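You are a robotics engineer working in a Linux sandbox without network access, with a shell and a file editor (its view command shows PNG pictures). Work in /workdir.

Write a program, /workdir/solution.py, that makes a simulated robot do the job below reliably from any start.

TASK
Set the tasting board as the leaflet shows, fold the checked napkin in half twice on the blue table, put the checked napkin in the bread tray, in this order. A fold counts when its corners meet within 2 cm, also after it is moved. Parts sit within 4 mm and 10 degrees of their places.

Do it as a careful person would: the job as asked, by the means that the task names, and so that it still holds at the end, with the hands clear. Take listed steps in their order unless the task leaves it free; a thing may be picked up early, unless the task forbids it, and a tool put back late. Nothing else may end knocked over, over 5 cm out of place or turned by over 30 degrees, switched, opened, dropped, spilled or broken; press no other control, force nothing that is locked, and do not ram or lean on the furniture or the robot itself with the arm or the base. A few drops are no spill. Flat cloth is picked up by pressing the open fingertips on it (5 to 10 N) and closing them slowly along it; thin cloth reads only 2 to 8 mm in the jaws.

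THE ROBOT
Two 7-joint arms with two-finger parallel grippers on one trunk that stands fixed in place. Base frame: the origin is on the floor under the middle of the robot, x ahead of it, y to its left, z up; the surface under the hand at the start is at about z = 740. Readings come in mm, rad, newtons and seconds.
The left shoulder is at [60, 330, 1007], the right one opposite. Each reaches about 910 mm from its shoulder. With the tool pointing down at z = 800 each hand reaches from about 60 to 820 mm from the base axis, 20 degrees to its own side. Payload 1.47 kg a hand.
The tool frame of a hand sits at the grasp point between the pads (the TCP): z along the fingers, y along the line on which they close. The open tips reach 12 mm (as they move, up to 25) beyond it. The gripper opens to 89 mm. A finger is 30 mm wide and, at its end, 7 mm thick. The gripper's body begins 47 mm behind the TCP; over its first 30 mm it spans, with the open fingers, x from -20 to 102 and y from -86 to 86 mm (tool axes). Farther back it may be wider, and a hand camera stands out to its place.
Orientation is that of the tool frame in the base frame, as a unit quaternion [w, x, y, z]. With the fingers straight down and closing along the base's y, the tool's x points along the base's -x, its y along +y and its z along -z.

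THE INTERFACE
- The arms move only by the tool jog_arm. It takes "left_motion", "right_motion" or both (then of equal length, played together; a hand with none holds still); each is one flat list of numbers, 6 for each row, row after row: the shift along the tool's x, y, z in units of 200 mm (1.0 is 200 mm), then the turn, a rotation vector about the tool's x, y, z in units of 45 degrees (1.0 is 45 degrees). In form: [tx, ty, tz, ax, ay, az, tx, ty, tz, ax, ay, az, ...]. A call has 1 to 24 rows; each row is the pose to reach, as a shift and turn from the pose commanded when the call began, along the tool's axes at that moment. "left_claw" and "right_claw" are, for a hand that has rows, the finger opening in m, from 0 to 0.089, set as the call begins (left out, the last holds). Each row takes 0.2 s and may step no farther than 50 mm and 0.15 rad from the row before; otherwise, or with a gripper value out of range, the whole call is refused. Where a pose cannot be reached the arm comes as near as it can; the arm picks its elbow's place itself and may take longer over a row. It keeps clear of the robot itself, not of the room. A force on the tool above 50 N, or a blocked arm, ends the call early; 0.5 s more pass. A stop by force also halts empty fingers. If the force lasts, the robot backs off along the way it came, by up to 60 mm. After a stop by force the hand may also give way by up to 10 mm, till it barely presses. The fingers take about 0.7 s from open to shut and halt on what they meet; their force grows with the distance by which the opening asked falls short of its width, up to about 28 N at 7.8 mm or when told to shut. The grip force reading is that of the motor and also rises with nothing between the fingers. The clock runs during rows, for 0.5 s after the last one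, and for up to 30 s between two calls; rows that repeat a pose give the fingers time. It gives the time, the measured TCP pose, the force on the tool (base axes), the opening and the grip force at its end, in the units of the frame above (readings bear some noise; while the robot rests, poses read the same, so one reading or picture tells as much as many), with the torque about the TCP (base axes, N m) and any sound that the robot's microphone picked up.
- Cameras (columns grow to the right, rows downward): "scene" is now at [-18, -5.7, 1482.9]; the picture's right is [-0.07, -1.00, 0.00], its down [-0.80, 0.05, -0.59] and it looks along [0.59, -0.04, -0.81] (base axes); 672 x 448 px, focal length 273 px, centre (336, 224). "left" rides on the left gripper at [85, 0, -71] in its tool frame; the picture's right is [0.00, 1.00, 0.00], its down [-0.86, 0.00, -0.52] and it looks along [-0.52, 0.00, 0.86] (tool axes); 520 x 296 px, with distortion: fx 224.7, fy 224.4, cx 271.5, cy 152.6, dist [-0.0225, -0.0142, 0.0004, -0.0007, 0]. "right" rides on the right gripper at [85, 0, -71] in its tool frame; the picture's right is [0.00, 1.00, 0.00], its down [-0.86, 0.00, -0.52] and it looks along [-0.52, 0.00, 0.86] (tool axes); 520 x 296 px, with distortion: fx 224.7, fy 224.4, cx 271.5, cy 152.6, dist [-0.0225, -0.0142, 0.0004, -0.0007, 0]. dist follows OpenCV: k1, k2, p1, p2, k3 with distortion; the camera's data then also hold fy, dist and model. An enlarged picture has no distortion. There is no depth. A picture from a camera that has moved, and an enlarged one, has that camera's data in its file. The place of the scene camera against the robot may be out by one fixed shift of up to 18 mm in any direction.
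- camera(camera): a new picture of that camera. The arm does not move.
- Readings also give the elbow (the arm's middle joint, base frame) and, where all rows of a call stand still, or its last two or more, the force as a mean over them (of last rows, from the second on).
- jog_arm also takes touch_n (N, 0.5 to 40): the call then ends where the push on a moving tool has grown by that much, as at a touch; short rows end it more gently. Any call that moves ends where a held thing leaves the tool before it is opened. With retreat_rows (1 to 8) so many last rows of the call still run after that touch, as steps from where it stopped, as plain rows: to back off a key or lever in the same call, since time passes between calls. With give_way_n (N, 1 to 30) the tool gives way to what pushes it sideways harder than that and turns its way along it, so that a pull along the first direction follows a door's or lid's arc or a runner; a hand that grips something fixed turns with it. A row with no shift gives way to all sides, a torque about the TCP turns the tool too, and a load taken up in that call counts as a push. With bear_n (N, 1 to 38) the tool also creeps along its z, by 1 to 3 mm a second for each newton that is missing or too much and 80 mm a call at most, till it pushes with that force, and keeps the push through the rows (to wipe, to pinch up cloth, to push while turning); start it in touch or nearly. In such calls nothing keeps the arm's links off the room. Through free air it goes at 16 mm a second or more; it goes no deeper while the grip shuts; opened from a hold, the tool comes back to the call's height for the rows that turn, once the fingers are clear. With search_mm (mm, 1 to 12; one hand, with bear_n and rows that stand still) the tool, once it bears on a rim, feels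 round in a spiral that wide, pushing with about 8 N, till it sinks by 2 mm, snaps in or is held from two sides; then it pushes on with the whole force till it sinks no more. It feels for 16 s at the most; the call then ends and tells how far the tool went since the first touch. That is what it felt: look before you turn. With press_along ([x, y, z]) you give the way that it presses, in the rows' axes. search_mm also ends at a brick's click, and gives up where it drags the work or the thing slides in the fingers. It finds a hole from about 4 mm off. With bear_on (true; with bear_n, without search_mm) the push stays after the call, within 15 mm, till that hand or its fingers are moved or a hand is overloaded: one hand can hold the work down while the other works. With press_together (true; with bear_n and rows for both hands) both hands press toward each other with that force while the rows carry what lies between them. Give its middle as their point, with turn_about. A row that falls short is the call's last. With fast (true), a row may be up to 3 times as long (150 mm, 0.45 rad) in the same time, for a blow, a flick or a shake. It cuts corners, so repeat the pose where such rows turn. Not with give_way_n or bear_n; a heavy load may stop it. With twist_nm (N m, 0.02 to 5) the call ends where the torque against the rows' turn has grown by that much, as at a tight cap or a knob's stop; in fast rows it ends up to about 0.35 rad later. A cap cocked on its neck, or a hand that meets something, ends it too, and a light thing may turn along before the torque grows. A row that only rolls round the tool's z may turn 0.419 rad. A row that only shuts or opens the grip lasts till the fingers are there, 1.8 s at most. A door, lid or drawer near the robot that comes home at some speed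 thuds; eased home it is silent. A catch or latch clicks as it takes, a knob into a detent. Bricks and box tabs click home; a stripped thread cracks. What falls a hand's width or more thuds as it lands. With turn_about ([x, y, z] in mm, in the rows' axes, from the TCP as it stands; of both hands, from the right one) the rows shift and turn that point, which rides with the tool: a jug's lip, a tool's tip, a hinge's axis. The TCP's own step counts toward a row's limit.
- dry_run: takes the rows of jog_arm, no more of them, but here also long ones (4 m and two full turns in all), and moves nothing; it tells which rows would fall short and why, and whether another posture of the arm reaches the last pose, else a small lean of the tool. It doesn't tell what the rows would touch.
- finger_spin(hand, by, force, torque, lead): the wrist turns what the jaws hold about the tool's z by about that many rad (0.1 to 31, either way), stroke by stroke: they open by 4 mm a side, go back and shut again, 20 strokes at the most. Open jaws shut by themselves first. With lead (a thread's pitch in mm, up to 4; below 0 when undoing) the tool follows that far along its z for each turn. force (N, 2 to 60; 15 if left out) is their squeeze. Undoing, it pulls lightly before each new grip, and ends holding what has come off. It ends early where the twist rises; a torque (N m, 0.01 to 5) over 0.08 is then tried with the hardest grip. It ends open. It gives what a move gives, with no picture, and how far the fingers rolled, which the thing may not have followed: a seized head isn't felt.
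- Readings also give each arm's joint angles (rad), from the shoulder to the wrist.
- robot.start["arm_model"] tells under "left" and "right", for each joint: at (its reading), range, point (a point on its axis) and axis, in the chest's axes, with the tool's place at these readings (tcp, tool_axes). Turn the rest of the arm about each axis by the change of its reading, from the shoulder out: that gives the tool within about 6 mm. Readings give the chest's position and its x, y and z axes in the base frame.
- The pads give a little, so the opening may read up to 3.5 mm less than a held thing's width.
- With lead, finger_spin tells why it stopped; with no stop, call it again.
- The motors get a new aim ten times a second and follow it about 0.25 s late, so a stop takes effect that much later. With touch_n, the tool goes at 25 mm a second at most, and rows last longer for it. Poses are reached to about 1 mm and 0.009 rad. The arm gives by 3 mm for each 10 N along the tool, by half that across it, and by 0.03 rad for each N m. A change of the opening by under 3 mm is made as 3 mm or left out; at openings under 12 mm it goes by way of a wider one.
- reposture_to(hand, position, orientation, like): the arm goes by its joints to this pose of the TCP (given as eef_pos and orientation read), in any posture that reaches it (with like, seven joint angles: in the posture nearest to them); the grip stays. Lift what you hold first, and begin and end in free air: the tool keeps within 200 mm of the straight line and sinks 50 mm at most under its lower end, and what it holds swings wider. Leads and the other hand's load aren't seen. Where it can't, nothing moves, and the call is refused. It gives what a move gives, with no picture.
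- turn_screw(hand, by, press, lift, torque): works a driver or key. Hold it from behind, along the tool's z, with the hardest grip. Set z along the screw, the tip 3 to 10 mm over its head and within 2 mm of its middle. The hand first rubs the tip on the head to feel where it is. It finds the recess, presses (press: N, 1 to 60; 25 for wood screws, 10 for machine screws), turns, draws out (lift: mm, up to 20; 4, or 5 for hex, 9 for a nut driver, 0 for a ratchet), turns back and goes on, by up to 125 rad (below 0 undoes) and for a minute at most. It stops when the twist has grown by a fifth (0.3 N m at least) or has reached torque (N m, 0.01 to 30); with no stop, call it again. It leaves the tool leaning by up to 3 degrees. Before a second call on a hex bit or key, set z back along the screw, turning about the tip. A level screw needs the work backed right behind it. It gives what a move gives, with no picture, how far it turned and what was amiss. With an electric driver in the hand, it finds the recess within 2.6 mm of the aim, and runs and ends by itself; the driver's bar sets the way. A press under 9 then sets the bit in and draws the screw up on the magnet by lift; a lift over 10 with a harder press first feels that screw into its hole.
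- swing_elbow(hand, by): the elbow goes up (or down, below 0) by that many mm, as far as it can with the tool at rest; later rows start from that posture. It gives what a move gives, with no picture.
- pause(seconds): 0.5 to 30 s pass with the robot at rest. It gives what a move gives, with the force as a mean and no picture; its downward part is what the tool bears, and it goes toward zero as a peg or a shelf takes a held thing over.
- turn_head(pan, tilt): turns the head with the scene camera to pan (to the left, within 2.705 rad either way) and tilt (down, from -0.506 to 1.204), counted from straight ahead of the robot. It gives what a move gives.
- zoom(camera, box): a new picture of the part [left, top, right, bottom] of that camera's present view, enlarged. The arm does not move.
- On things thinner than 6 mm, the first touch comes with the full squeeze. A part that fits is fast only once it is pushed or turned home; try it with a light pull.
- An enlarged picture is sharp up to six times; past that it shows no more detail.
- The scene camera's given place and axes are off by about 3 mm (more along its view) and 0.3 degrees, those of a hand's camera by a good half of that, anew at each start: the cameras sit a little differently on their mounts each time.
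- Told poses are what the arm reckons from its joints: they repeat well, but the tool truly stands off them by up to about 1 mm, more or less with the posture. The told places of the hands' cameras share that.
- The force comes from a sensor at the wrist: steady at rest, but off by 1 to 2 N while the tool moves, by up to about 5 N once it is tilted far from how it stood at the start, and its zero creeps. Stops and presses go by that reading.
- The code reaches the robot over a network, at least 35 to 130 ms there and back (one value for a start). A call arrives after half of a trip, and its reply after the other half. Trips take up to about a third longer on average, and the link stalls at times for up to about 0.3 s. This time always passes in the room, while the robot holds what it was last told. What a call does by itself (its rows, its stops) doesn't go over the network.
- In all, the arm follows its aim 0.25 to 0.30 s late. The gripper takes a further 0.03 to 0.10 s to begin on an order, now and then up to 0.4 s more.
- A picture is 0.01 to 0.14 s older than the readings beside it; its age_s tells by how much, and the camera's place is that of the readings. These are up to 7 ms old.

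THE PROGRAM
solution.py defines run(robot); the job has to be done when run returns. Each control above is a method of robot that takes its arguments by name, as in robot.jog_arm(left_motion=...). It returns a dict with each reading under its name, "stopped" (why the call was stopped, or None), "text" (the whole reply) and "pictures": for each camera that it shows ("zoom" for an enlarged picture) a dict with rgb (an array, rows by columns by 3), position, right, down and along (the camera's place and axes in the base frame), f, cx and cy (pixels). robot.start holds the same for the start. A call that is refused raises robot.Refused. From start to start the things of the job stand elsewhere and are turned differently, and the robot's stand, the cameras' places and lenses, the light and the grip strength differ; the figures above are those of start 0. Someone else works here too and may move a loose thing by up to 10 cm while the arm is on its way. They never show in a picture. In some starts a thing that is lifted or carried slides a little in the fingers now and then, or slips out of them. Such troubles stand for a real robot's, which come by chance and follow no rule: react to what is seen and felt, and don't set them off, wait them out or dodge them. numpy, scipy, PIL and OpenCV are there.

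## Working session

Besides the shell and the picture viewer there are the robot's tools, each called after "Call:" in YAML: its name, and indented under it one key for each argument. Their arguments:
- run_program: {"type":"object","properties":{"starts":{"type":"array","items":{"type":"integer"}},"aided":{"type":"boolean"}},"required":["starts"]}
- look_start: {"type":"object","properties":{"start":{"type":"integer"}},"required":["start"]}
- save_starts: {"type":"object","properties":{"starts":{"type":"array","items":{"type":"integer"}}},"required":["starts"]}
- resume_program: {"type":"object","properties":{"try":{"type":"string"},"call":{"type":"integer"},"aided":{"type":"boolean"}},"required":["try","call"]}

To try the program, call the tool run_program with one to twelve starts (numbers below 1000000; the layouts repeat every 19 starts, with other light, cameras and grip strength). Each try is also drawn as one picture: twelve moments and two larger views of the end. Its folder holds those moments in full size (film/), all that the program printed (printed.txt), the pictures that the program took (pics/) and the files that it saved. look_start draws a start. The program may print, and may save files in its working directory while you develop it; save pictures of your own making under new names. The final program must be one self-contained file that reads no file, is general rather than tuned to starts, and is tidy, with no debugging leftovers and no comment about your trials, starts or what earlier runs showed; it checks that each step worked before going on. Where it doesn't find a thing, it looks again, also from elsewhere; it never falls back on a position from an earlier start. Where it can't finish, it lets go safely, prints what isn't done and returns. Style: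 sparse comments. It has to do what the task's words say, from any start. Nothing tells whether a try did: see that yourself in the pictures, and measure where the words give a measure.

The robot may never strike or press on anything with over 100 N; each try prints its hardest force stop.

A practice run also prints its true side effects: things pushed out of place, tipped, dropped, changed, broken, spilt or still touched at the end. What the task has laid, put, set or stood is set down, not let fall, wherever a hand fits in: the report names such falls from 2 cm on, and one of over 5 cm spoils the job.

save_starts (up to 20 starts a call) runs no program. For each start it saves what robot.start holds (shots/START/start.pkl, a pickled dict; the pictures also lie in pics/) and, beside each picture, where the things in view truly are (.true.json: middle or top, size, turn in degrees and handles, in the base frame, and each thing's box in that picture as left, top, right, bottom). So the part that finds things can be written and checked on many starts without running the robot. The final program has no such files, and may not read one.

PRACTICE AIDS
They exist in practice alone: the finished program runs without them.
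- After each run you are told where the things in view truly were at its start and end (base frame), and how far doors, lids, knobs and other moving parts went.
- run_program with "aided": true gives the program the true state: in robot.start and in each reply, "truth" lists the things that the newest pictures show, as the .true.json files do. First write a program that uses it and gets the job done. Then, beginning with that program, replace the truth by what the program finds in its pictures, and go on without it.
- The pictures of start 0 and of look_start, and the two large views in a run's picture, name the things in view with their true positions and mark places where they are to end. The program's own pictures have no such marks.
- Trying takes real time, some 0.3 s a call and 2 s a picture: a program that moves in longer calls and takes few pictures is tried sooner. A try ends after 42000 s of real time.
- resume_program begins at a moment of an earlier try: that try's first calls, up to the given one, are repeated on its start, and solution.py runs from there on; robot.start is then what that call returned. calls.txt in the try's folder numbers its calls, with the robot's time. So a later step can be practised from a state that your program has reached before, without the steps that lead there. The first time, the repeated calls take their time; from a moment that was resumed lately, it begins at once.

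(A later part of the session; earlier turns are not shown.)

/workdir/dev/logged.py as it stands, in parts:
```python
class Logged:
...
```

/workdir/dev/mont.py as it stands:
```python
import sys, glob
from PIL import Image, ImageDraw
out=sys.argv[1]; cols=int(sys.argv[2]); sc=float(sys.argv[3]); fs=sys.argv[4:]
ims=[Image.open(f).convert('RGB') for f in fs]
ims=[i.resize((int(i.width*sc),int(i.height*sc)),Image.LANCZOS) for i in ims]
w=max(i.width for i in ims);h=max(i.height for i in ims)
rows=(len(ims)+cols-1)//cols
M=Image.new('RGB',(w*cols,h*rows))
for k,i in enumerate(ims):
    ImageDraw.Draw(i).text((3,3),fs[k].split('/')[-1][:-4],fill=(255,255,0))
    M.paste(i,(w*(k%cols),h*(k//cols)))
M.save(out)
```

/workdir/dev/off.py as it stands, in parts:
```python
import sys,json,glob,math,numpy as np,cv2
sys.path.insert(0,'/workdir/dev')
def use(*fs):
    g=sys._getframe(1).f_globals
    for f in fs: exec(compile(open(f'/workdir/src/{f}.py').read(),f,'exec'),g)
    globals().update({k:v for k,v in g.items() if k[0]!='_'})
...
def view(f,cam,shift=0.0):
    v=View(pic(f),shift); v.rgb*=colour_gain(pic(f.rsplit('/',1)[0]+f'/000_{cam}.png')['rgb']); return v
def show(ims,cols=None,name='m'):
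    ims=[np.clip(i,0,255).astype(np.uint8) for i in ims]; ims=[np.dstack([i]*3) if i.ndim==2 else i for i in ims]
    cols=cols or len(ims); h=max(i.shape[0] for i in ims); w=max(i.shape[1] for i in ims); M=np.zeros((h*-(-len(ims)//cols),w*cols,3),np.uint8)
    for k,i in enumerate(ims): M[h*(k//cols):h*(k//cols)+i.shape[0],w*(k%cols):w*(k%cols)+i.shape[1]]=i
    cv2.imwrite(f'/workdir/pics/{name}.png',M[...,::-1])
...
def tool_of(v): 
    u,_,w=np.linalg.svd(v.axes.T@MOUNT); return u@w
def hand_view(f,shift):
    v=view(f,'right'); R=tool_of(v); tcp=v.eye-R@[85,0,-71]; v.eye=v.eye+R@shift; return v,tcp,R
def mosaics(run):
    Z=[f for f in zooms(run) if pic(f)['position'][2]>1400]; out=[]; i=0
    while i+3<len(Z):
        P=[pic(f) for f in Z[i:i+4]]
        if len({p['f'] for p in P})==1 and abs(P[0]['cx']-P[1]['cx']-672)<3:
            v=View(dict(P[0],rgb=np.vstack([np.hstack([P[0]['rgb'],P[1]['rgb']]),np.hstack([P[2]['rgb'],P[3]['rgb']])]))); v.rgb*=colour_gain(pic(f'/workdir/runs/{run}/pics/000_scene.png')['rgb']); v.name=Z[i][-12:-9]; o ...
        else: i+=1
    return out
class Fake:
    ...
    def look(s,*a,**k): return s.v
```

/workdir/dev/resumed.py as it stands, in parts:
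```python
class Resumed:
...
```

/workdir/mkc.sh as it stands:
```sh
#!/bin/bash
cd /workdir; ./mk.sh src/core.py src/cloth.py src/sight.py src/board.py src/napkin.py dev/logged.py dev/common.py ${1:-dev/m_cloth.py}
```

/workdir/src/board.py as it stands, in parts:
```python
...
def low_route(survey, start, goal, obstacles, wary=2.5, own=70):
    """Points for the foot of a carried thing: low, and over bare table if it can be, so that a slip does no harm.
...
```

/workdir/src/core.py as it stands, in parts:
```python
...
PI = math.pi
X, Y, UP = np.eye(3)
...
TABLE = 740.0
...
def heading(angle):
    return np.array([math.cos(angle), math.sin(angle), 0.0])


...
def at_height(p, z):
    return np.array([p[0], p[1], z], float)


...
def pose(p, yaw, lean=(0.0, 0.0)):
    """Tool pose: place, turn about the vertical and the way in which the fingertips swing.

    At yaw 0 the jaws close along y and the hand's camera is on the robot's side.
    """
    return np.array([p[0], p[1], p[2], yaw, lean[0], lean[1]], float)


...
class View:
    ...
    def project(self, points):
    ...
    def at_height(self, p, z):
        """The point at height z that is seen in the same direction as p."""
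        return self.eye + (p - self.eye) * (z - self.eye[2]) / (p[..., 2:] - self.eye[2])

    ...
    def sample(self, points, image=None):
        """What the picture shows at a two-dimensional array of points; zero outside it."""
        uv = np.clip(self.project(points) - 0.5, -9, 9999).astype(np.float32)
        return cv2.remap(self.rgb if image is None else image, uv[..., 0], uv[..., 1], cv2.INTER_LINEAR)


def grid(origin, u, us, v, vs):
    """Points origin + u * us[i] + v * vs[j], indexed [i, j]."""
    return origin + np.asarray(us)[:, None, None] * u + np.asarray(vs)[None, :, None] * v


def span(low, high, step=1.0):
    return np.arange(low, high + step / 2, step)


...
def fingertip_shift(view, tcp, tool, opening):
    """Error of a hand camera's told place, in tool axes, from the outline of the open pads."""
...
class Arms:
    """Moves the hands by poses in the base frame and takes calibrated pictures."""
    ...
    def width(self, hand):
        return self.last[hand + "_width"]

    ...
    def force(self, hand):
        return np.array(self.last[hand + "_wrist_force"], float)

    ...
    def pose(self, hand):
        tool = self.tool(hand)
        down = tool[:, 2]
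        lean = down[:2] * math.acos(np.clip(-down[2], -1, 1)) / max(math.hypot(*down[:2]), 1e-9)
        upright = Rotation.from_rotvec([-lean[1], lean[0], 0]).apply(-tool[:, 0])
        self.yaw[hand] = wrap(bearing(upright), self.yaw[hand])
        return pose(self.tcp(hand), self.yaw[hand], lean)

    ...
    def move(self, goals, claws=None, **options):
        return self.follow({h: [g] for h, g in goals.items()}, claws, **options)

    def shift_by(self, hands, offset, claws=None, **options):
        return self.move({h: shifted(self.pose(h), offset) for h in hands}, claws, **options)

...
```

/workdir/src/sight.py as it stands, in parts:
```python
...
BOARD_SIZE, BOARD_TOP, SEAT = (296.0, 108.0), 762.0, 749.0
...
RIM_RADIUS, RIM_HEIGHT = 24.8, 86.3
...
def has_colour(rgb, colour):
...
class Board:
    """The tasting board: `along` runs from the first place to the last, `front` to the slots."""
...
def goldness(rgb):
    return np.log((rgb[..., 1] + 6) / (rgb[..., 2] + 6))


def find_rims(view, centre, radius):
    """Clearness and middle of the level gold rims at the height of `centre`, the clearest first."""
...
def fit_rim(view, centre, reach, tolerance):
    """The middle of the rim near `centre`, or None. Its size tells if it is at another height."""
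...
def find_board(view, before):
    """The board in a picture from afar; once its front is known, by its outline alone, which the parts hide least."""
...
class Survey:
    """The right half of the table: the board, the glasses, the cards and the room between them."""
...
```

```bash
cd /workdir
grep -n "zoom look<place_glass\|pick_glass\|make_safe\|camera" runs/112_start112/log.txt | cut -d: -f2- | cut -c1-130 | sed -n '32,60p'; ls runs/112_start112/pics | grep png | sed -n '44,70p' | tr '\n' ' '; echo; grep -n "STOP.*limit" -B32 runs/112_start119/log.txt | cut -c1-150 | cut -d- -f2- | grep -v "rise<\|survey"
```

```text
92 camera look<place_glass<set_board
95 camera look<place_glass<set_board
104 zoom look<place_glass<set_board
111 jog_ar rise<travel<pick_glass<place_glass | r [260.1, -599.8, 959.8] F[-0.1, 0.2, -0.1] w66.1
112 jog_ar travel<pick_glass<place_glass<set_board | r [352.7, -212.3, 917.3] F[0.1, 0.1, 0.1] w72.0
113 jog_ar pick_glass<place_glass<set_board | r [350.3, -210.1, 876.3] F[0.0, 0.2, 0.2] w72.0
114 zoom look<pick_glass<place_glass<set_board
115 jog_ar pick_glass<place_glass<set_board | r [350.5, -210.8, 856.2] F[0.1, -0.2, 0.2] w72.0
116 jog_ar pick_glass<place_glass<set_board | r [351.8, -211.6, 821.1] F[0.1, 0.1, 0.1] w72.0
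117 jog_ar grip<pick_glass<place_glass<set_board | r [351.7, -211.4, 821.1] F[0.0, 0.4, 0.1] w52.7
118 camera look<place_glass<set_board
122 camera look<place_glass<set_board
125 camera look<place_glass<set_board
134 zoom look<place_glass<set_board
135 jog_ar make_safe<set_board | l [260.3, 599.6, 960.0] F[-0.1, 0.2, 0.0] w88.7
136 jog_ar make_safe<set_board | r [692.3, -294.3, 914.1] F[0.2, 0.2, -0.5] w66.1
143 jog_ar rise<travel<pick_glass<place_glass | r [260.2, -600.1, 959.8] F[0.1, -0.1, 0.1] w66.1
144 jog_ar travel<pick_glass<place_glass<set_board | r [694.6, -304.2, 916.2] F[-0.4, -0.1, 0.4] w72.0
145 jog_ar pick_glass<place_glass<set_board | r [693.8, -304.3, 885.1] F[0.1, 0.0, 0.3] w72.0
146 zoom look<pick_glass<place_glass<set_board
147 jog_ar pick_glass<place_glass<set_board | r [689.9, -304.6, 866.3] F[0.0, -0.1, 0.1] w72.0
148 jog_ar pick_glass<place_glass<set_board | r [690.2, -305.6, 828.8] F[0.2, 0.3, 0.1] w72.0
149 jog_ar grip<pick_glass<place_glass<set_board | r [689.9, -305.7, 829.9] F[0.0, 0.0, 0.2] w52.7
150 camera look<place_glass<set_board
151 jog_ar make_safe<set_board | l [260.3, 599.6, 960.0] F[-0.2, 0.1, -0.1] w88.7
152 jog_ar make_safe<set_board | r [689.9, -305.8, 829.9] F[0.0, 0.0, -0.1] w52.7 STOP stopped in row 1 (right hand): the force on
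153 jog_ar grip<make_safe<set_board | r [689.9, -305.7, 829.9] F[0.2, 0.2, 0.1] w66.4
154 jog_ar make_safe<set_board | r [689.7, -305.4, 914.1] F[-0.1, -0.3, 0.4] w66.4
160 jog_ar rise<travel<pick_glass<place_glass | r [261.2, -600.6, 963.2] F[0.1, 0.0, 0.3] w66.4
149_right.png 160_zoom.png 165_zoom.png 166_zoom.png 167_zoom.png 168_zoom.png 173_zoom.png 177_right.png 184_zoom.png 185_zoom.png 186_zoom.png 187_zoom.png 192_zoom.png 196_right.png 203_zoom.png 204_zoom.png 205_zoom.png 206_zoom.png 211_zoom.png 215_right.png 
169 jog_ar travel<find_standing_card<pick_card<place_card | r [364.8, -405.2, 915.0] F[-0.4, 0.2, 0.1] w20.7
170 jog_ar find_standing_card<pick_card<place_card<set_board | r [363.4, -406.7, 870.2] F[-0.2, 0.2, 0.0] w20.7
171 zoom look<find_standing_card<pick_card<place_card
172 jog_ar find_standing_card<pick_card<place_card<set_board | r [368.7, -407.7, 845.1] F[-0.4, -0.1, 0.4] w20.7
173 zoom look<find_standing_card<pick_card<place_card
174 jog_ar find_standing_card<pick_card<place_card<set_board | r [369.0, -408.5, 845.1] F[-0.3, 0.2, 0.4] w20.7
175 zoom look<find_standing_card<pick_card<place_card
176 jog_ar settle<pick_card<place_card<set_board | r [369.5, -407.0, 830.8] F[-0.4, 0.0, 0.6] w20.7
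177 jog_ar settle<pick_card<place_card<set_board | r [369.5, -407.0, 830.9] F[0.1, -0.2, 0.3] w20.7
178 jog_ar settle<pick_card<place_card<set_board | r [370.5, -408.1, 830.9] F[-0.6, 0.1, 0.5] w20.7
179 jog_ar settle<pick_card<place_card<set_board | r [369.3, -408.2, 830.6] F[-0.5, 0.2, 0.7] w20.7
180 jog_ar pick_card<place_card<set_board | r [369.8, -407.3, 803.4] F[-0.1, -0.2, 0.4] w20.7
181 jog_ar grip<pick_card<place_card<set_board | r [370.0, -407.2, 803.5] F[-0.3, 0.1, 0.0] w2.8
182 jog_ar place_card<set_board | r [369.9, -407.4, 821.5] F[-0.3, 0.1, -0.1] w2.8
183 jog_ar carry_along<place_card<set_board | r [570.2, -289.4, 812.0] F[-0.6, -0.1, 0.0] w2.8
184 jog_ar carry_along<place_card<set_board | r [643.0, -273.5, 834.1] F[-0.2, 0.0, 0.0] w2.8
185 jog_ar insert_card<place_card<set_board | r [641.5, -272.1, 835.0] F[-0.5, -0.1, 0.1] w2.8
186 camera look<insert_card<place_card<set_board
187 jog_ar settle<press_down<insert_card<place_card | r [643.8, -272.5, 832.3] F[-0.3, 0.3, 0.0] w2.8
188 jog_ar settle<press_down<insert_card<place_card | r [642.8, -273.6, 832.2] F[-0.4, 0.2, 0.3] w2.8
189 jog_ar settle<press_down<insert_card<place_card | r [642.8, -273.5, 832.2] F[-0.4, -0.1, 0.2] w2.8
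190 jog_ar settle<press_down<insert_card<place_card | r [642.8, -272.6, 833.2] F[-0.3, 0.4, -0.1] w2.8
191 jog_ar press_down<insert_card<place_card<set_board | r [642.7, -272.4, 820.3] F[-0.3, -0.4, 0.4] w2.8 STOP stopped in row 5 (right hand): the 
192 jog_ar press_down<insert_card<place_card<set_board | r [643.4, -271.9, 820.4] F[0.1, -0.3, 3.2] w2.8
193 zoom look<insert_card<place_card<set_board
194 jog_ar back_up<insert_card<place_card<set_board | r [642.1, -271.7, 820.8] F[-0.3, 0.2, 0.1] w2.8
195 jog_ar settle<press_down<slot_in<insert_card | r [651.2, -271.9, 824.6] F[-0.4, 0.1, 0.0] w2.8
196 jog_ar settle<press_down<slot_in<insert_card | r [651.1, -270.5, 823.8] F[0.1, 0.0, 0.2] w2.8
197 jog_ar settle<press_down<slot_in<insert_card | r [649.9, -271.7, 823.6] F[-0.4, 0.0, 0.4] w2.8
198 jog_ar settle<press_down<slot_in<insert_card | r [650.9, -270.5, 824.5] F[-0.6, 0.1, 0.2] w2.8
199 jog_ar press_down<slot_in<insert_card<place_card | r [651.7, -270.9, 807.2] F[-0.6, 0.1, 0.5] w2.8 STOP stopped in row 6 (right hand): the for
200 jog_ar press_down<slot_in<insert_card<place_card | r [651.7, -270.8, 807.2] F[-0.6, -0.1, 3.0] w2.8
270.7, 807.3] F[-0.2, -0.2, 0.6] w7.1 STOP stopped in row 1 (right hand): the force on the tool 
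```

```bash
cd /workdir && sed -n '136,160p;201,214p' runs/112_start119/log.txt | cut -c1-150 | grep -v "rise<\|survey"; ls runs/112_start119/pics | grep png | sed -n '45,62p' | tr '\n' ' '; P=runs/112_start112/pics; Q=$(ls runs/112_start119/pics/*png | sed -n '50,53p'); python3 dev/mont.py pics/m.png 3 0.8 $P/160_zoom.png $P/173_zoom.png $P/177_right.png $Q
```

```text
137 jog_ar travel<look_at_card<lay_card_ready<pick_card | r [805.9, -343.2, 915.7] F[-0.3, 0.1, 0.2] w54.5
138 jog_ar look_at_card<lay_card_ready<pick_card<place_card | r [765.2, -343.6, 880.0] F[-0.2, -0.1, 0.2] w54.5
139 zoom look<look_at_card<lay_card_ready<pick_card
141 jog_ar travel<look_at_card<lay_card_ready<pick_card | r [815.6, -377.2, 917.1] F[-0.3, 0.5, 0.3] w54.5
142 jog_ar look_at_card<lay_card_ready<pick_card<place_card | r [775.1, -377.8, 879.2] F[-0.3, 0.1, 0.0] w54.5
143 zoom look<look_at_card<lay_card_ready<pick_card
145 jog_ar travel<look_at_card<lay_card_ready<pick_card | r [815.0, -417.6, 916.0] F[-0.1, -0.2, 1.0] w54.5
146 jog_ar look_at_card<lay_card_ready<pick_card<place_card | r [773.9, -417.6, 879.9] F[-0.3, 0.0, 0.4] w54.5
147 zoom look<look_at_card<lay_card_ready<pick_card
149 jog_ar travel<drag_card<lay_card_ready<pick_card | r [819.4, -436.2, 916.5] F[-0.4, 0.6, 0.1] w0.0
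150 jog_ar drag_card<lay_card_ready<pick_card<place_card | r [813.0, -435.0, 869.4] F[-0.3, 1.0, 0.5] w0.0
151 jog_ar drag_card<lay_card_ready<pick_card<place_card | r [813.2, -435.4, 859.1] F[-0.7, 0.5, 0.2] w0.0 STOP stopped in row 1 (right hand): the for
152 jog_ar make_safe<set_board | l [259.9, 600.0, 960.1] F[0.0, 0.2, -0.1] w88.8
153 jog_ar grip<make_safe<set_board | r [813.1, -435.2, 859.8] F[-1.1, 0.1, 1.4] w23.9
154 jog_ar make_safe<set_board | r [812.9, -436.1, 914.5] F[-0.5, 0.1, -0.1] w23.9
201 jog_ar grip<place_card<set_board | r [651.8, -270.7, 807.3] F[-0.2, -0.2, 0.6] w7.1 STOP stopped in row 1 (right hand): the force on the tool pass
202 jog_ar make_safe<set_board | l [259.9, 600.0, 960.1] F[0.0, 0.3, 0.1] w88.8
203 jog_ar make_safe<set_board | r [651.9, -271.3, 914.7] F[-0.4, 0.0, 0.1] w5.5
210 jog_ar travel<place_card<set_board | r [651.2, -272.3, 915.0] F[-0.1, 0.2, 0.4] w21.6
211 jog_ar look_at_slot<place_card<set_board | r [650.0, -271.5, 846.6] F[-0.2, 0.0, -0.2] w21.6
212 jog_ar grip<look_at_slot<place_card<set_board | r [650.0, -271.6, 847.1] F[0.2, 0.3, 0.1] w21.6
213 zoom look<look_at_slot<place_card<set_board
150_zoom.png 153_zoom.png 154_zoom.png 155_zoom.png 156_zoom.png 160_zoom.png 165_zoom.png 169_zoom.png 174_zoom.png 187_zoom.png 188_zoom.png 189_zoom.png 190_zoom.png 196_zoom.png 200_zoom.png 203_zoom.png 205_zoom.png 217_right.png 
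```

View /workdir/pics/m.png

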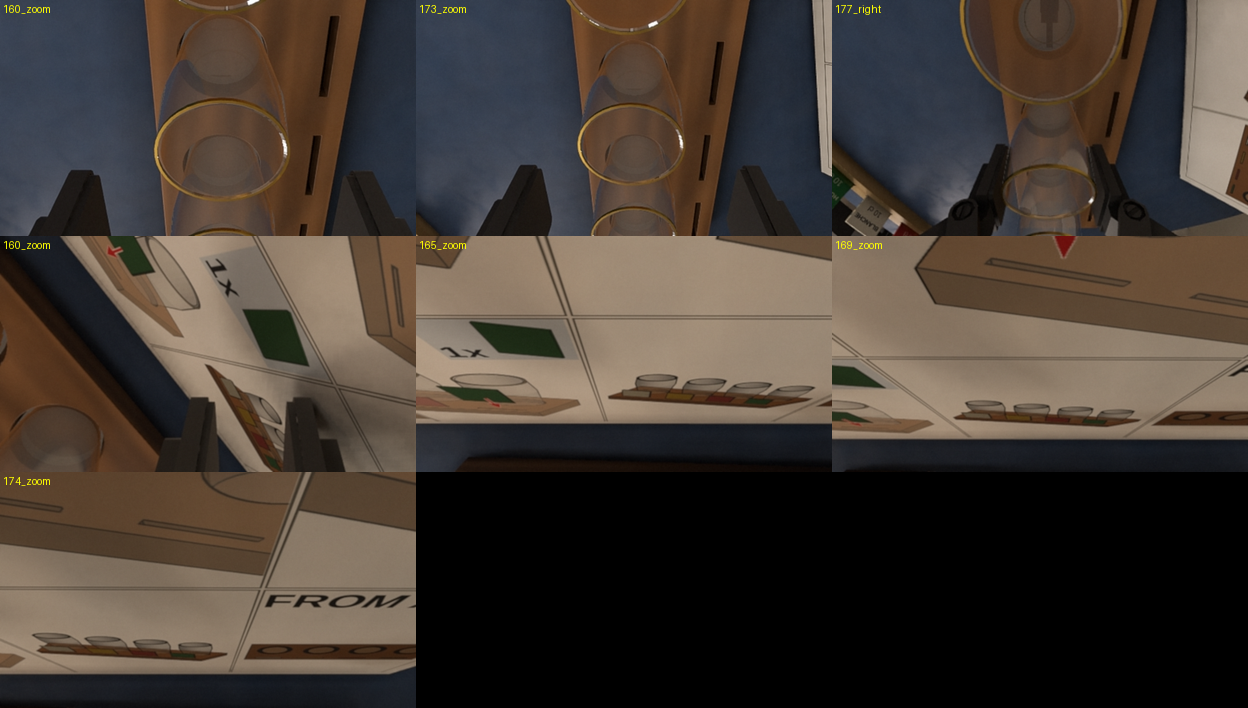

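```bash
cd /workdir && cat > dev/m_peek.py <<'E'


def run(robot):
    robot=Logged(Resumed(robot)); arms=Arms(robot)
    def B(tag):
        T=robot.camera(camera='right')['truth']; print(tag,arms.last['stopped'],arms.force(R),arms.width(R),[(t['name'][:9],t.get('centre')) for t in T if 'board' in t['name'] or 'glass' in t['name'] and t['centre'][1]>-300])
    B('0')
    arms.move({L:pose([560,-20,900],1.5*PI,(0.2,-0.9))},rest=2); arms.look(L,arms.tcp(R)+20*UP,60)
    for w in (13,18,24):
        arms.shift_by([R],[0,0,0],{R:w},rest=3,touch_n=30); B(w); arms.look(L,arms.tcp(R)+20*UP,60)
E
./mkc.sh dev/m_peek.py
cat > /tmp/t.py <<'E'
import sys; sys.path.insert(0,'/workdir/dev')
from off import *
use('core','cloth','sight','board','napkin')
for r in ('106_start112','112_start112'):
    v=view(f'/workdir/runs/{r}/pics/001_zoom.png','right'); T=tool_of(v); tcp=v.eye-T@[85,0,-71]
    sh,share=fingertip_shift(v,tcp,T,88.8); print(sh,share)
ims=[]
for n in ('160_zoom','173_zoom','177_right'):
    v,tcp,T=hand_view(f'/workdir/runs/{r}/pics/{n}.png',sh); e=np.array([693,-296,SEAT+RIM_HEIGHT])
    print(tcp.round(1),fit_rim(v,e,7,0),find_rims(v,e,20))
    p=grid(e,Y,span(40,-40,-.25),X,span(-40,40,.25)); im=v.sample(p); g=goldness(im); im=im*1.5; cv2.circle(im,(160,160),int(24.8*4),(0,255,0),1); ims+=[im,128+g*100]
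show(ims[::2]+ims[1::2],3)
E
python3 /tmp/t.py
```

```text
[0.08729419 0.09639658 3.2979632 ] 0.8103448275862069
[0.08810608 0.0982059  3.29688179] 0.8103448275862069
[ 692.  -295.8  893.1] [ 688.09041672 -307.44758332  831.02298076] [(np.float32(0.4492057), array([ 689. , -306. ,  835.3]))]
[ 693.1 -305.2  884.4] [ 688.50795072 -307.0092588   832.02096419] [(np.float32(0.42284617), array([ 689. , -306. ,  835.3]))]
[ 689.3 -306.3  829.1] None [(np.float32(0.38691545), array([ 689. , -307. ,  835.3]))]
```

View /workdir/pics/m.png

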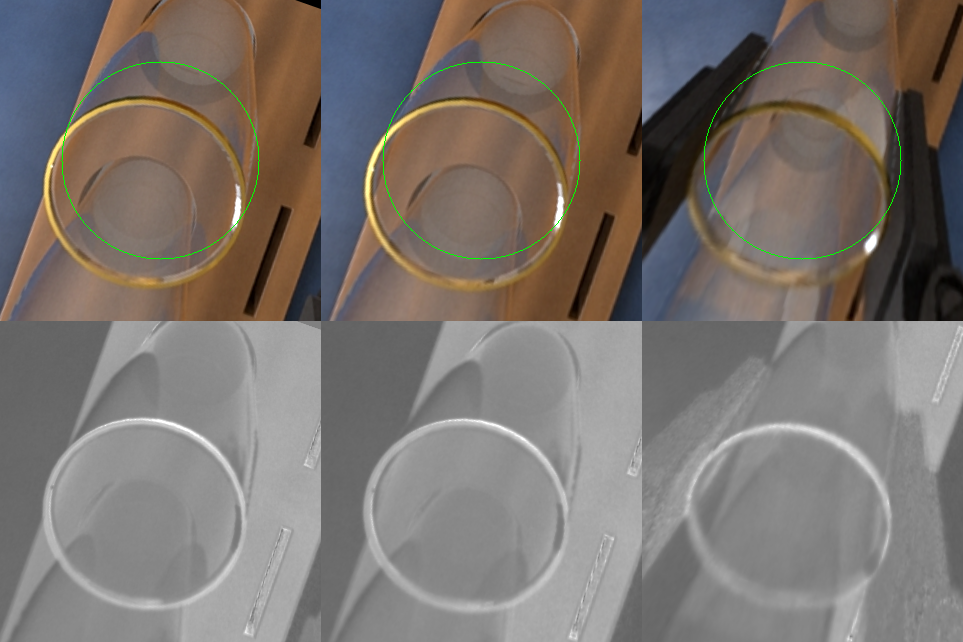

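Call:
resume_program:
  try: "112_start119"
  call: 200
  aided: true

```text
start 119: the program ran to its end; ended at 277 s after 16 calls; force stops 0; side effects: taster2 is still touched; picture: runs/113_start119/film.png
truly, at the start (base frame, mm): beer tasting board middle [687.0, -382.0, 751.0], turned -92.0 degrees; tasting glass middle [538.0, -322.0, 784.0], turned -2.0 degrees; wheat beer card middle [370.0, -408.0, 770.0], turned -90.0 degrees; tasting glass middle [393.0, -593.0, 784.0], turned -136.0 degrees; pale beer card middle [370.0, -276.0, 770.0], turned -90.0 degrees; tasting glass middle [430.0, -224.0, 784.0], turned 31.0 degrees; amber beer card middle [370.0, -474.0, 770.0], turned -90.0 degrees; tasting glass middle [450.0, -400.0, 784.0], turned -139.0 degrees; hoppy beer card middle [370.0, -342.0, 770.0], turned -90.0 degrees; checked napkin middle [525.0, -5.0, 740.0], its own corners [[341.0, 184.0, 741.0], [339.0, -179.0, 741.0], [700.0, -188.0, 741.0], [701.0, 176.0, 741.0]], 100% lying open; blue table top [645.0, -30.0, 740.0], turned -90.0 degrees; bread tray top [602.0, 342.0, 745.0], turned -102.0 degrees; bread tray middle [602.0, 342.0, 755.0], turned -102.0 degrees
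truly, at the end (base frame, mm): beer tasting board middle [688.0, -381.0, 751.0], turned -93.0 degrees; tasting glass middle [706.0, -346.0, 793.0], turned -3.0 degrees; wheat beer card middle [654.0, -271.0, 774.0], turned -93.0 degrees; tasting glass middle [699.0, -488.0, 793.0], turned -138.0 degrees; pale beer card middle [370.0, -276.0, 770.0], turned -90.0 degrees; tasting glass middle [712.0, -273.0, 794.0], turned 44.0 degrees; amber beer card middle [370.0, -474.0, 770.0], turned -90.0 degrees; tasting glass middle [703.0, -417.0, 793.0], turned -140.0 degrees; hoppy beer card middle [370.0, -342.0, 770.0], turned -90.0 degrees; checked napkin middle [525.0, -5.0, 740.0], its own corners [[341.0, 184.0, 741.0], [339.0, -179.0, 741.0], [700.0, -188.0, 741.0], [701.0, 176.0, 741.0]], 100% lying open; bread tray top [602.0, 342.0, 745.0], turned -102.0 degrees; leaflet middle [877.0, -330.0, 873.0], turned -89.0 degrees; bread tray middle [602.0, 342.0, 755.0], turned -102.0 degrees
0 None [-0.2  0.2  3. ] 2.8 [('beer tast', [687.0, -382.0, 751.0]), ('tasting g', [707.0, -273.0, 793.0])]
13 None [-1.7  0.1  2.9] 12.9 [('beer tast', [688.0, -381.0, 751.0]), ('tasting g', [709.0, -273.0, 793.0])]
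18 None [-2.7 -0.3  4.4] 17.2 [('beer tast', [688.0, -381.0, 751.0]), ('tasting g', [711.0, -273.0, 793.0])]
24 None [-1.3  0.   2.7] 23.2 [('beer tast', [688.0, -381.0, 751.0]), ('tasting g', [712.0, -273.0, 794.0])]
```

```bash
cd /workdir && python3 dev/mont.py pics/m.png 2 1.1 $(ls runs/113_start119/pics/*zoom.png | tail -4 | head -2)
```

```text
(no output)
```

View /workdir/pics/m.png

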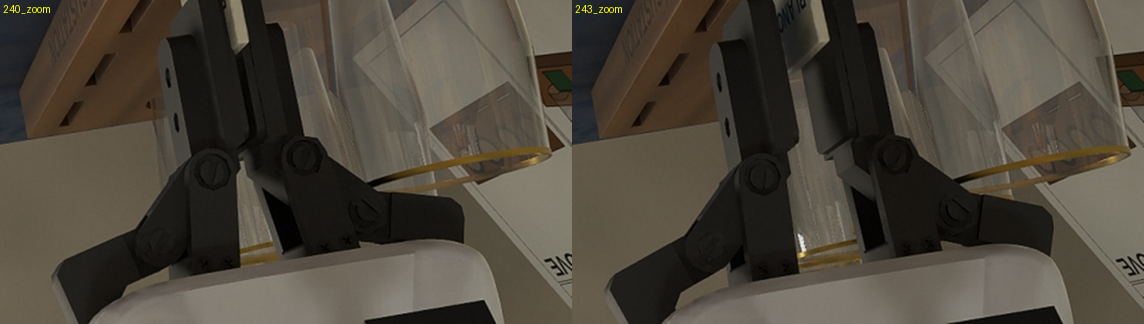

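```bash
cd /workdir
cat > /tmp/t.py <<'E'
import sys; sys.path.insert(0,'/workdir/dev')
from off import *
use('core','cloth','sight','board','napkin')
sh=np.array([0.09,0.1,3.3]); ims=[]
b=Board(np.array([696,-336.5,762.]),math.radians(71))
import glob
for r,n in (('112_start112','160_zoom'),('112_start112','173_zoom'),('112_start112','211_zoom')):
    v,tcp,T=hand_view(f'/workdir/runs/{r}/pics/{n}.png',sh); im=cv2.resize(v.rgb*1.5,None,fx=1.5,fy=1.5)
    print(T[:,2].round(3))
    for w in b.wells:
        for z,rad,c in ((762,23.5,(0,255,0)),(835.3,24.8,(255,0,0))):
            for a in span(0,6.2,0.15):
                u=v.project(at_height(w,z)+rad*heading(a))*1.5; cv2.circle(im,tuple(int(x) for x in u),1,c,-1)
    ims.append(im[:,200:620])
show(ims,3)
E
python3 /tmp/t.py; sed -n 119,134p runs/112_start112/log.txt | cut -c1-140
```

```text
[-0.001  0.003 -1.   ]
[ 0.004  0.005 -1.   ]
[ 0.005 -0.002 -1.   ]
119 jog_ar carry_along<place_glass<set_board | r [550.0, -240.9, 835.5] F[0.0, -0.3, -0.9] w52.7
120 jog_ar carry_along<place_glass<set_board | r [589.3, -279.9, 834.4] F[-0.4, -0.2, -1.6] w52.7
121 jog_ar place_glass<set_board | r [589.3, -279.8, 834.8] F[0.1, -0.1, -1.0] w52.7
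122 camera look<place_glass<set_board
123 jog_ar carry_along<place_glass<set_board | r [691.7, -296.9, 860.0] F[0.2, 0.1, -1.0] w52.7
124 jog_ar place_glass<set_board | r [691.4, -296.9, 859.9] F[0.1, 0.0, -1.0] w52.7
125 camera look<place_glass<set_board
126 jog_ar settle<press_down<seat_glass<place_glass | r [693.0, -295.9, 849.5] F[0.1, 0.0, -0.9] w52.7
127 jog_ar settle<press_down<seat_glass<place_glass | r [691.9, -294.8, 849.4] F[0.0, 0.0, -0.9] w52.7
128 jog_ar settle<press_down<seat_glass<place_glass | r [691.9, -294.8, 849.2] F[0.0, 0.0, -0.9] w52.7
129 jog_ar settle<press_down<seat_glass<place_glass | r [692.8, -294.8, 849.2] F[-0.1, -0.3, -0.5] w52.7
130 jog_ar press_down<seat_glass<place_glass<set_board | r [692.6, -295.7, 834.2] F[-0.1, -0.4, 0.0] w52.7 STOP stopped in row 7 (right hand
131 jog_ar press_down<seat_glass<place_glass<set_board | r [692.7, -295.7, 834.3] F[-1.3, -2.3, 3.1] w52.7
132 jog_ar grip<place_glass<set_board | r [692.7, -295.8, 834.2] F[0.0, 0.0, 0.1] w66.1
133 jog_ar place_glass<set_board | r [693.0, -294.7, 894.4] F[0.1, 0.1, 0.3] w66.1
134 zoom look<place_glass<set_board
```

View /workdir/pics/m.png

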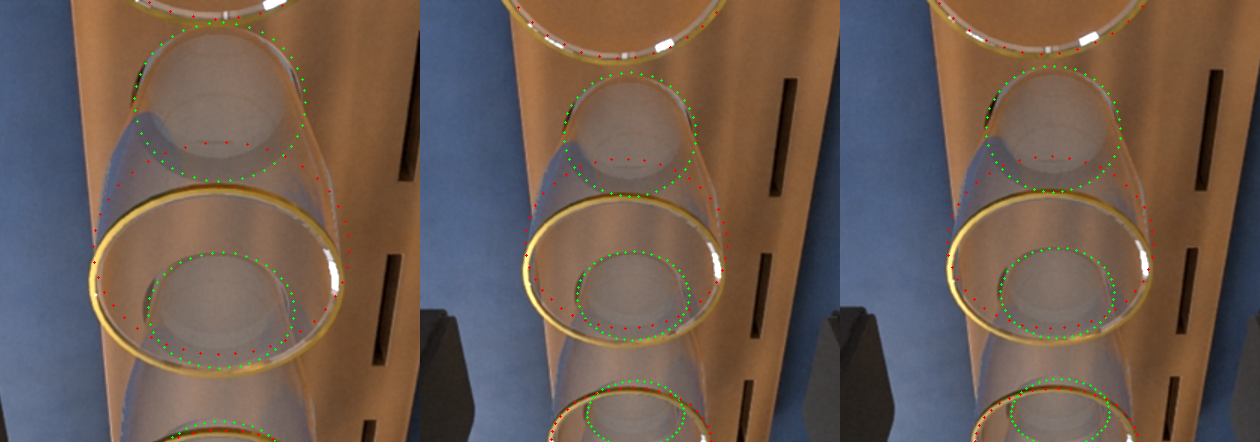

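```bash
cd /workdir && grep -n "left the tool" -B10 -A5 runs/112_start114/log.txt | cut -c1-150 | sed 's/^[0-9]*[-:]//'; cat > /tmp/t.py <<'E'
import sys; sys.path.insert(0,'/workdir/dev')
from off import *
use('core','cloth','sight','board','napkin')
class F2(Fake):
    def find(s,f,h,y,v): return f(v)
M=mosaics('112_start114'); print([v.name for v in M])
b=find_board(M[0],None); s=Survey(F2(M[4]),b); print(np.round(s.glasses),{c:(p.round(),round(a,2)) for c,(p,a) in s.cards.items()})
g=min(s.glasses,key=lambda g:g[0])
ob=[(o,80,SEAT+90) for o in s.glasses if o is not g]+[(top + u * heading(angle), 44, top[2]) for top, angle in s.cards.values() for u in (-20, 0, 20)]
r=low_route(s,g,s.board.wells[3],ob)
pts=grid(TABLE*UP,X,span(800,230,-1),Y,span(-200,-680,-1))
ims=[M[4].sample(pts)*1.5,M[5].sample(pts)*1.5]
for p in r: cv2.circle(ims[0],(int(-200-p[1]),int(800-p[0])),2,(0,255,0) if p[2]<760 else (255,255,0) if p[2]<780 else (255,0,0),-1)
M=mosaics('112_start119'); b=find_board(M[0],None); s=Survey(F2(M[5]),b); print({c:(p.round(),round(a,2)) for c,(p,a) in s.cards.items()})
im=M[5].sample(s.points)*1.3; im[~s.free]*=[1,.5,1]; im[~s.table]*=.5; im[has_colour(M[5].sample(s.points),'white')]*=[.3,1,1]
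ims.append(cv2.resize(im[::-1,::-1],None,fx=1.3,fy=1.3))
show(ims,3)
E
python3 /tmp/t.py
```

```text
101 zoom look<__init__<survey<set_board
102 zoom look<__init__<survey<set_board
103 jog_ar rise<travel<pick_glass<place_glass | r [259.6, -599.3, 959.0] F[0.3, -0.5, -0.4] w65.5
104 jog_ar travel<pick_glass<place_glass<set_board | r [328.1, -419.5, 914.9] F[0.2, -0.1, -0.3] w71.8
105 jog_ar pick_glass<place_glass<set_board | r [328.5, -420.5, 876.5] F[0.2, -0.6, 0.0] w71.8
106 zoom look<pick_glass<place_glass<set_board
107 jog_ar pick_glass<place_glass<set_board | r [329.0, -419.5, 856.7] F[0.2, -0.2, -0.2] w71.8
108 jog_ar pick_glass<place_glass<set_board | r [328.8, -418.7, 821.3] F[-0.3, -0.6, -0.3] w71.8
109 jog_ar grip<pick_glass<place_glass<set_board | r [328.6, -418.8, 821.5] F[-0.4, -0.8, -0.3] w51.1
110 camera look<place_glass<set_board
111 jog_ar carry_along<place_glass<set_board | r [411.1, -420.0, 857.8] F[-0.1, -0.5, 0.0] w42.2 STOP stopped in row 13 (right hand): the held thi
112 jog_ar make_safe<set_board | l [260.0, 599.2, 959.9] F[-0.2, 0.0, 0.0] w88.8
113 jog_ar make_safe<set_board | r [410.9, -419.8, 914.0] F[0.3, -0.5, -0.3] w41.4
114 jog_ar park<__init__<survey<set_board | r [261.0, -599.3, 960.4] F[0.1, -0.1, 0.2] w41.4
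115 zoom look<__init__<survey<set_board
116 zoom look<__init__<survey<set_board
['009', '020', '053', '086', '118', '137', '166', '193']
[[ 672. -433.  835.]
 [ 656. -364.  835.]
 [ 639. -294.  835.]
 [ 322. -406.  826.]] {'green': (array([ 362., -329.,  795.]), 1.64), 'red': (array([ 364., -471.,  795.]), 0.93), 'yellow': (array([ 360., -261.,  795.]), 1.66)}
{'green': (array([ 377., -335.,  795.]), 1.63), 'white': (array([ 377., -402.,  795.]), 1.66), 'red': (array([ 377., -469.,  795.]), 1.64), 'yellow': (array([ 377., -269.,  795.]), 1.64)}
```

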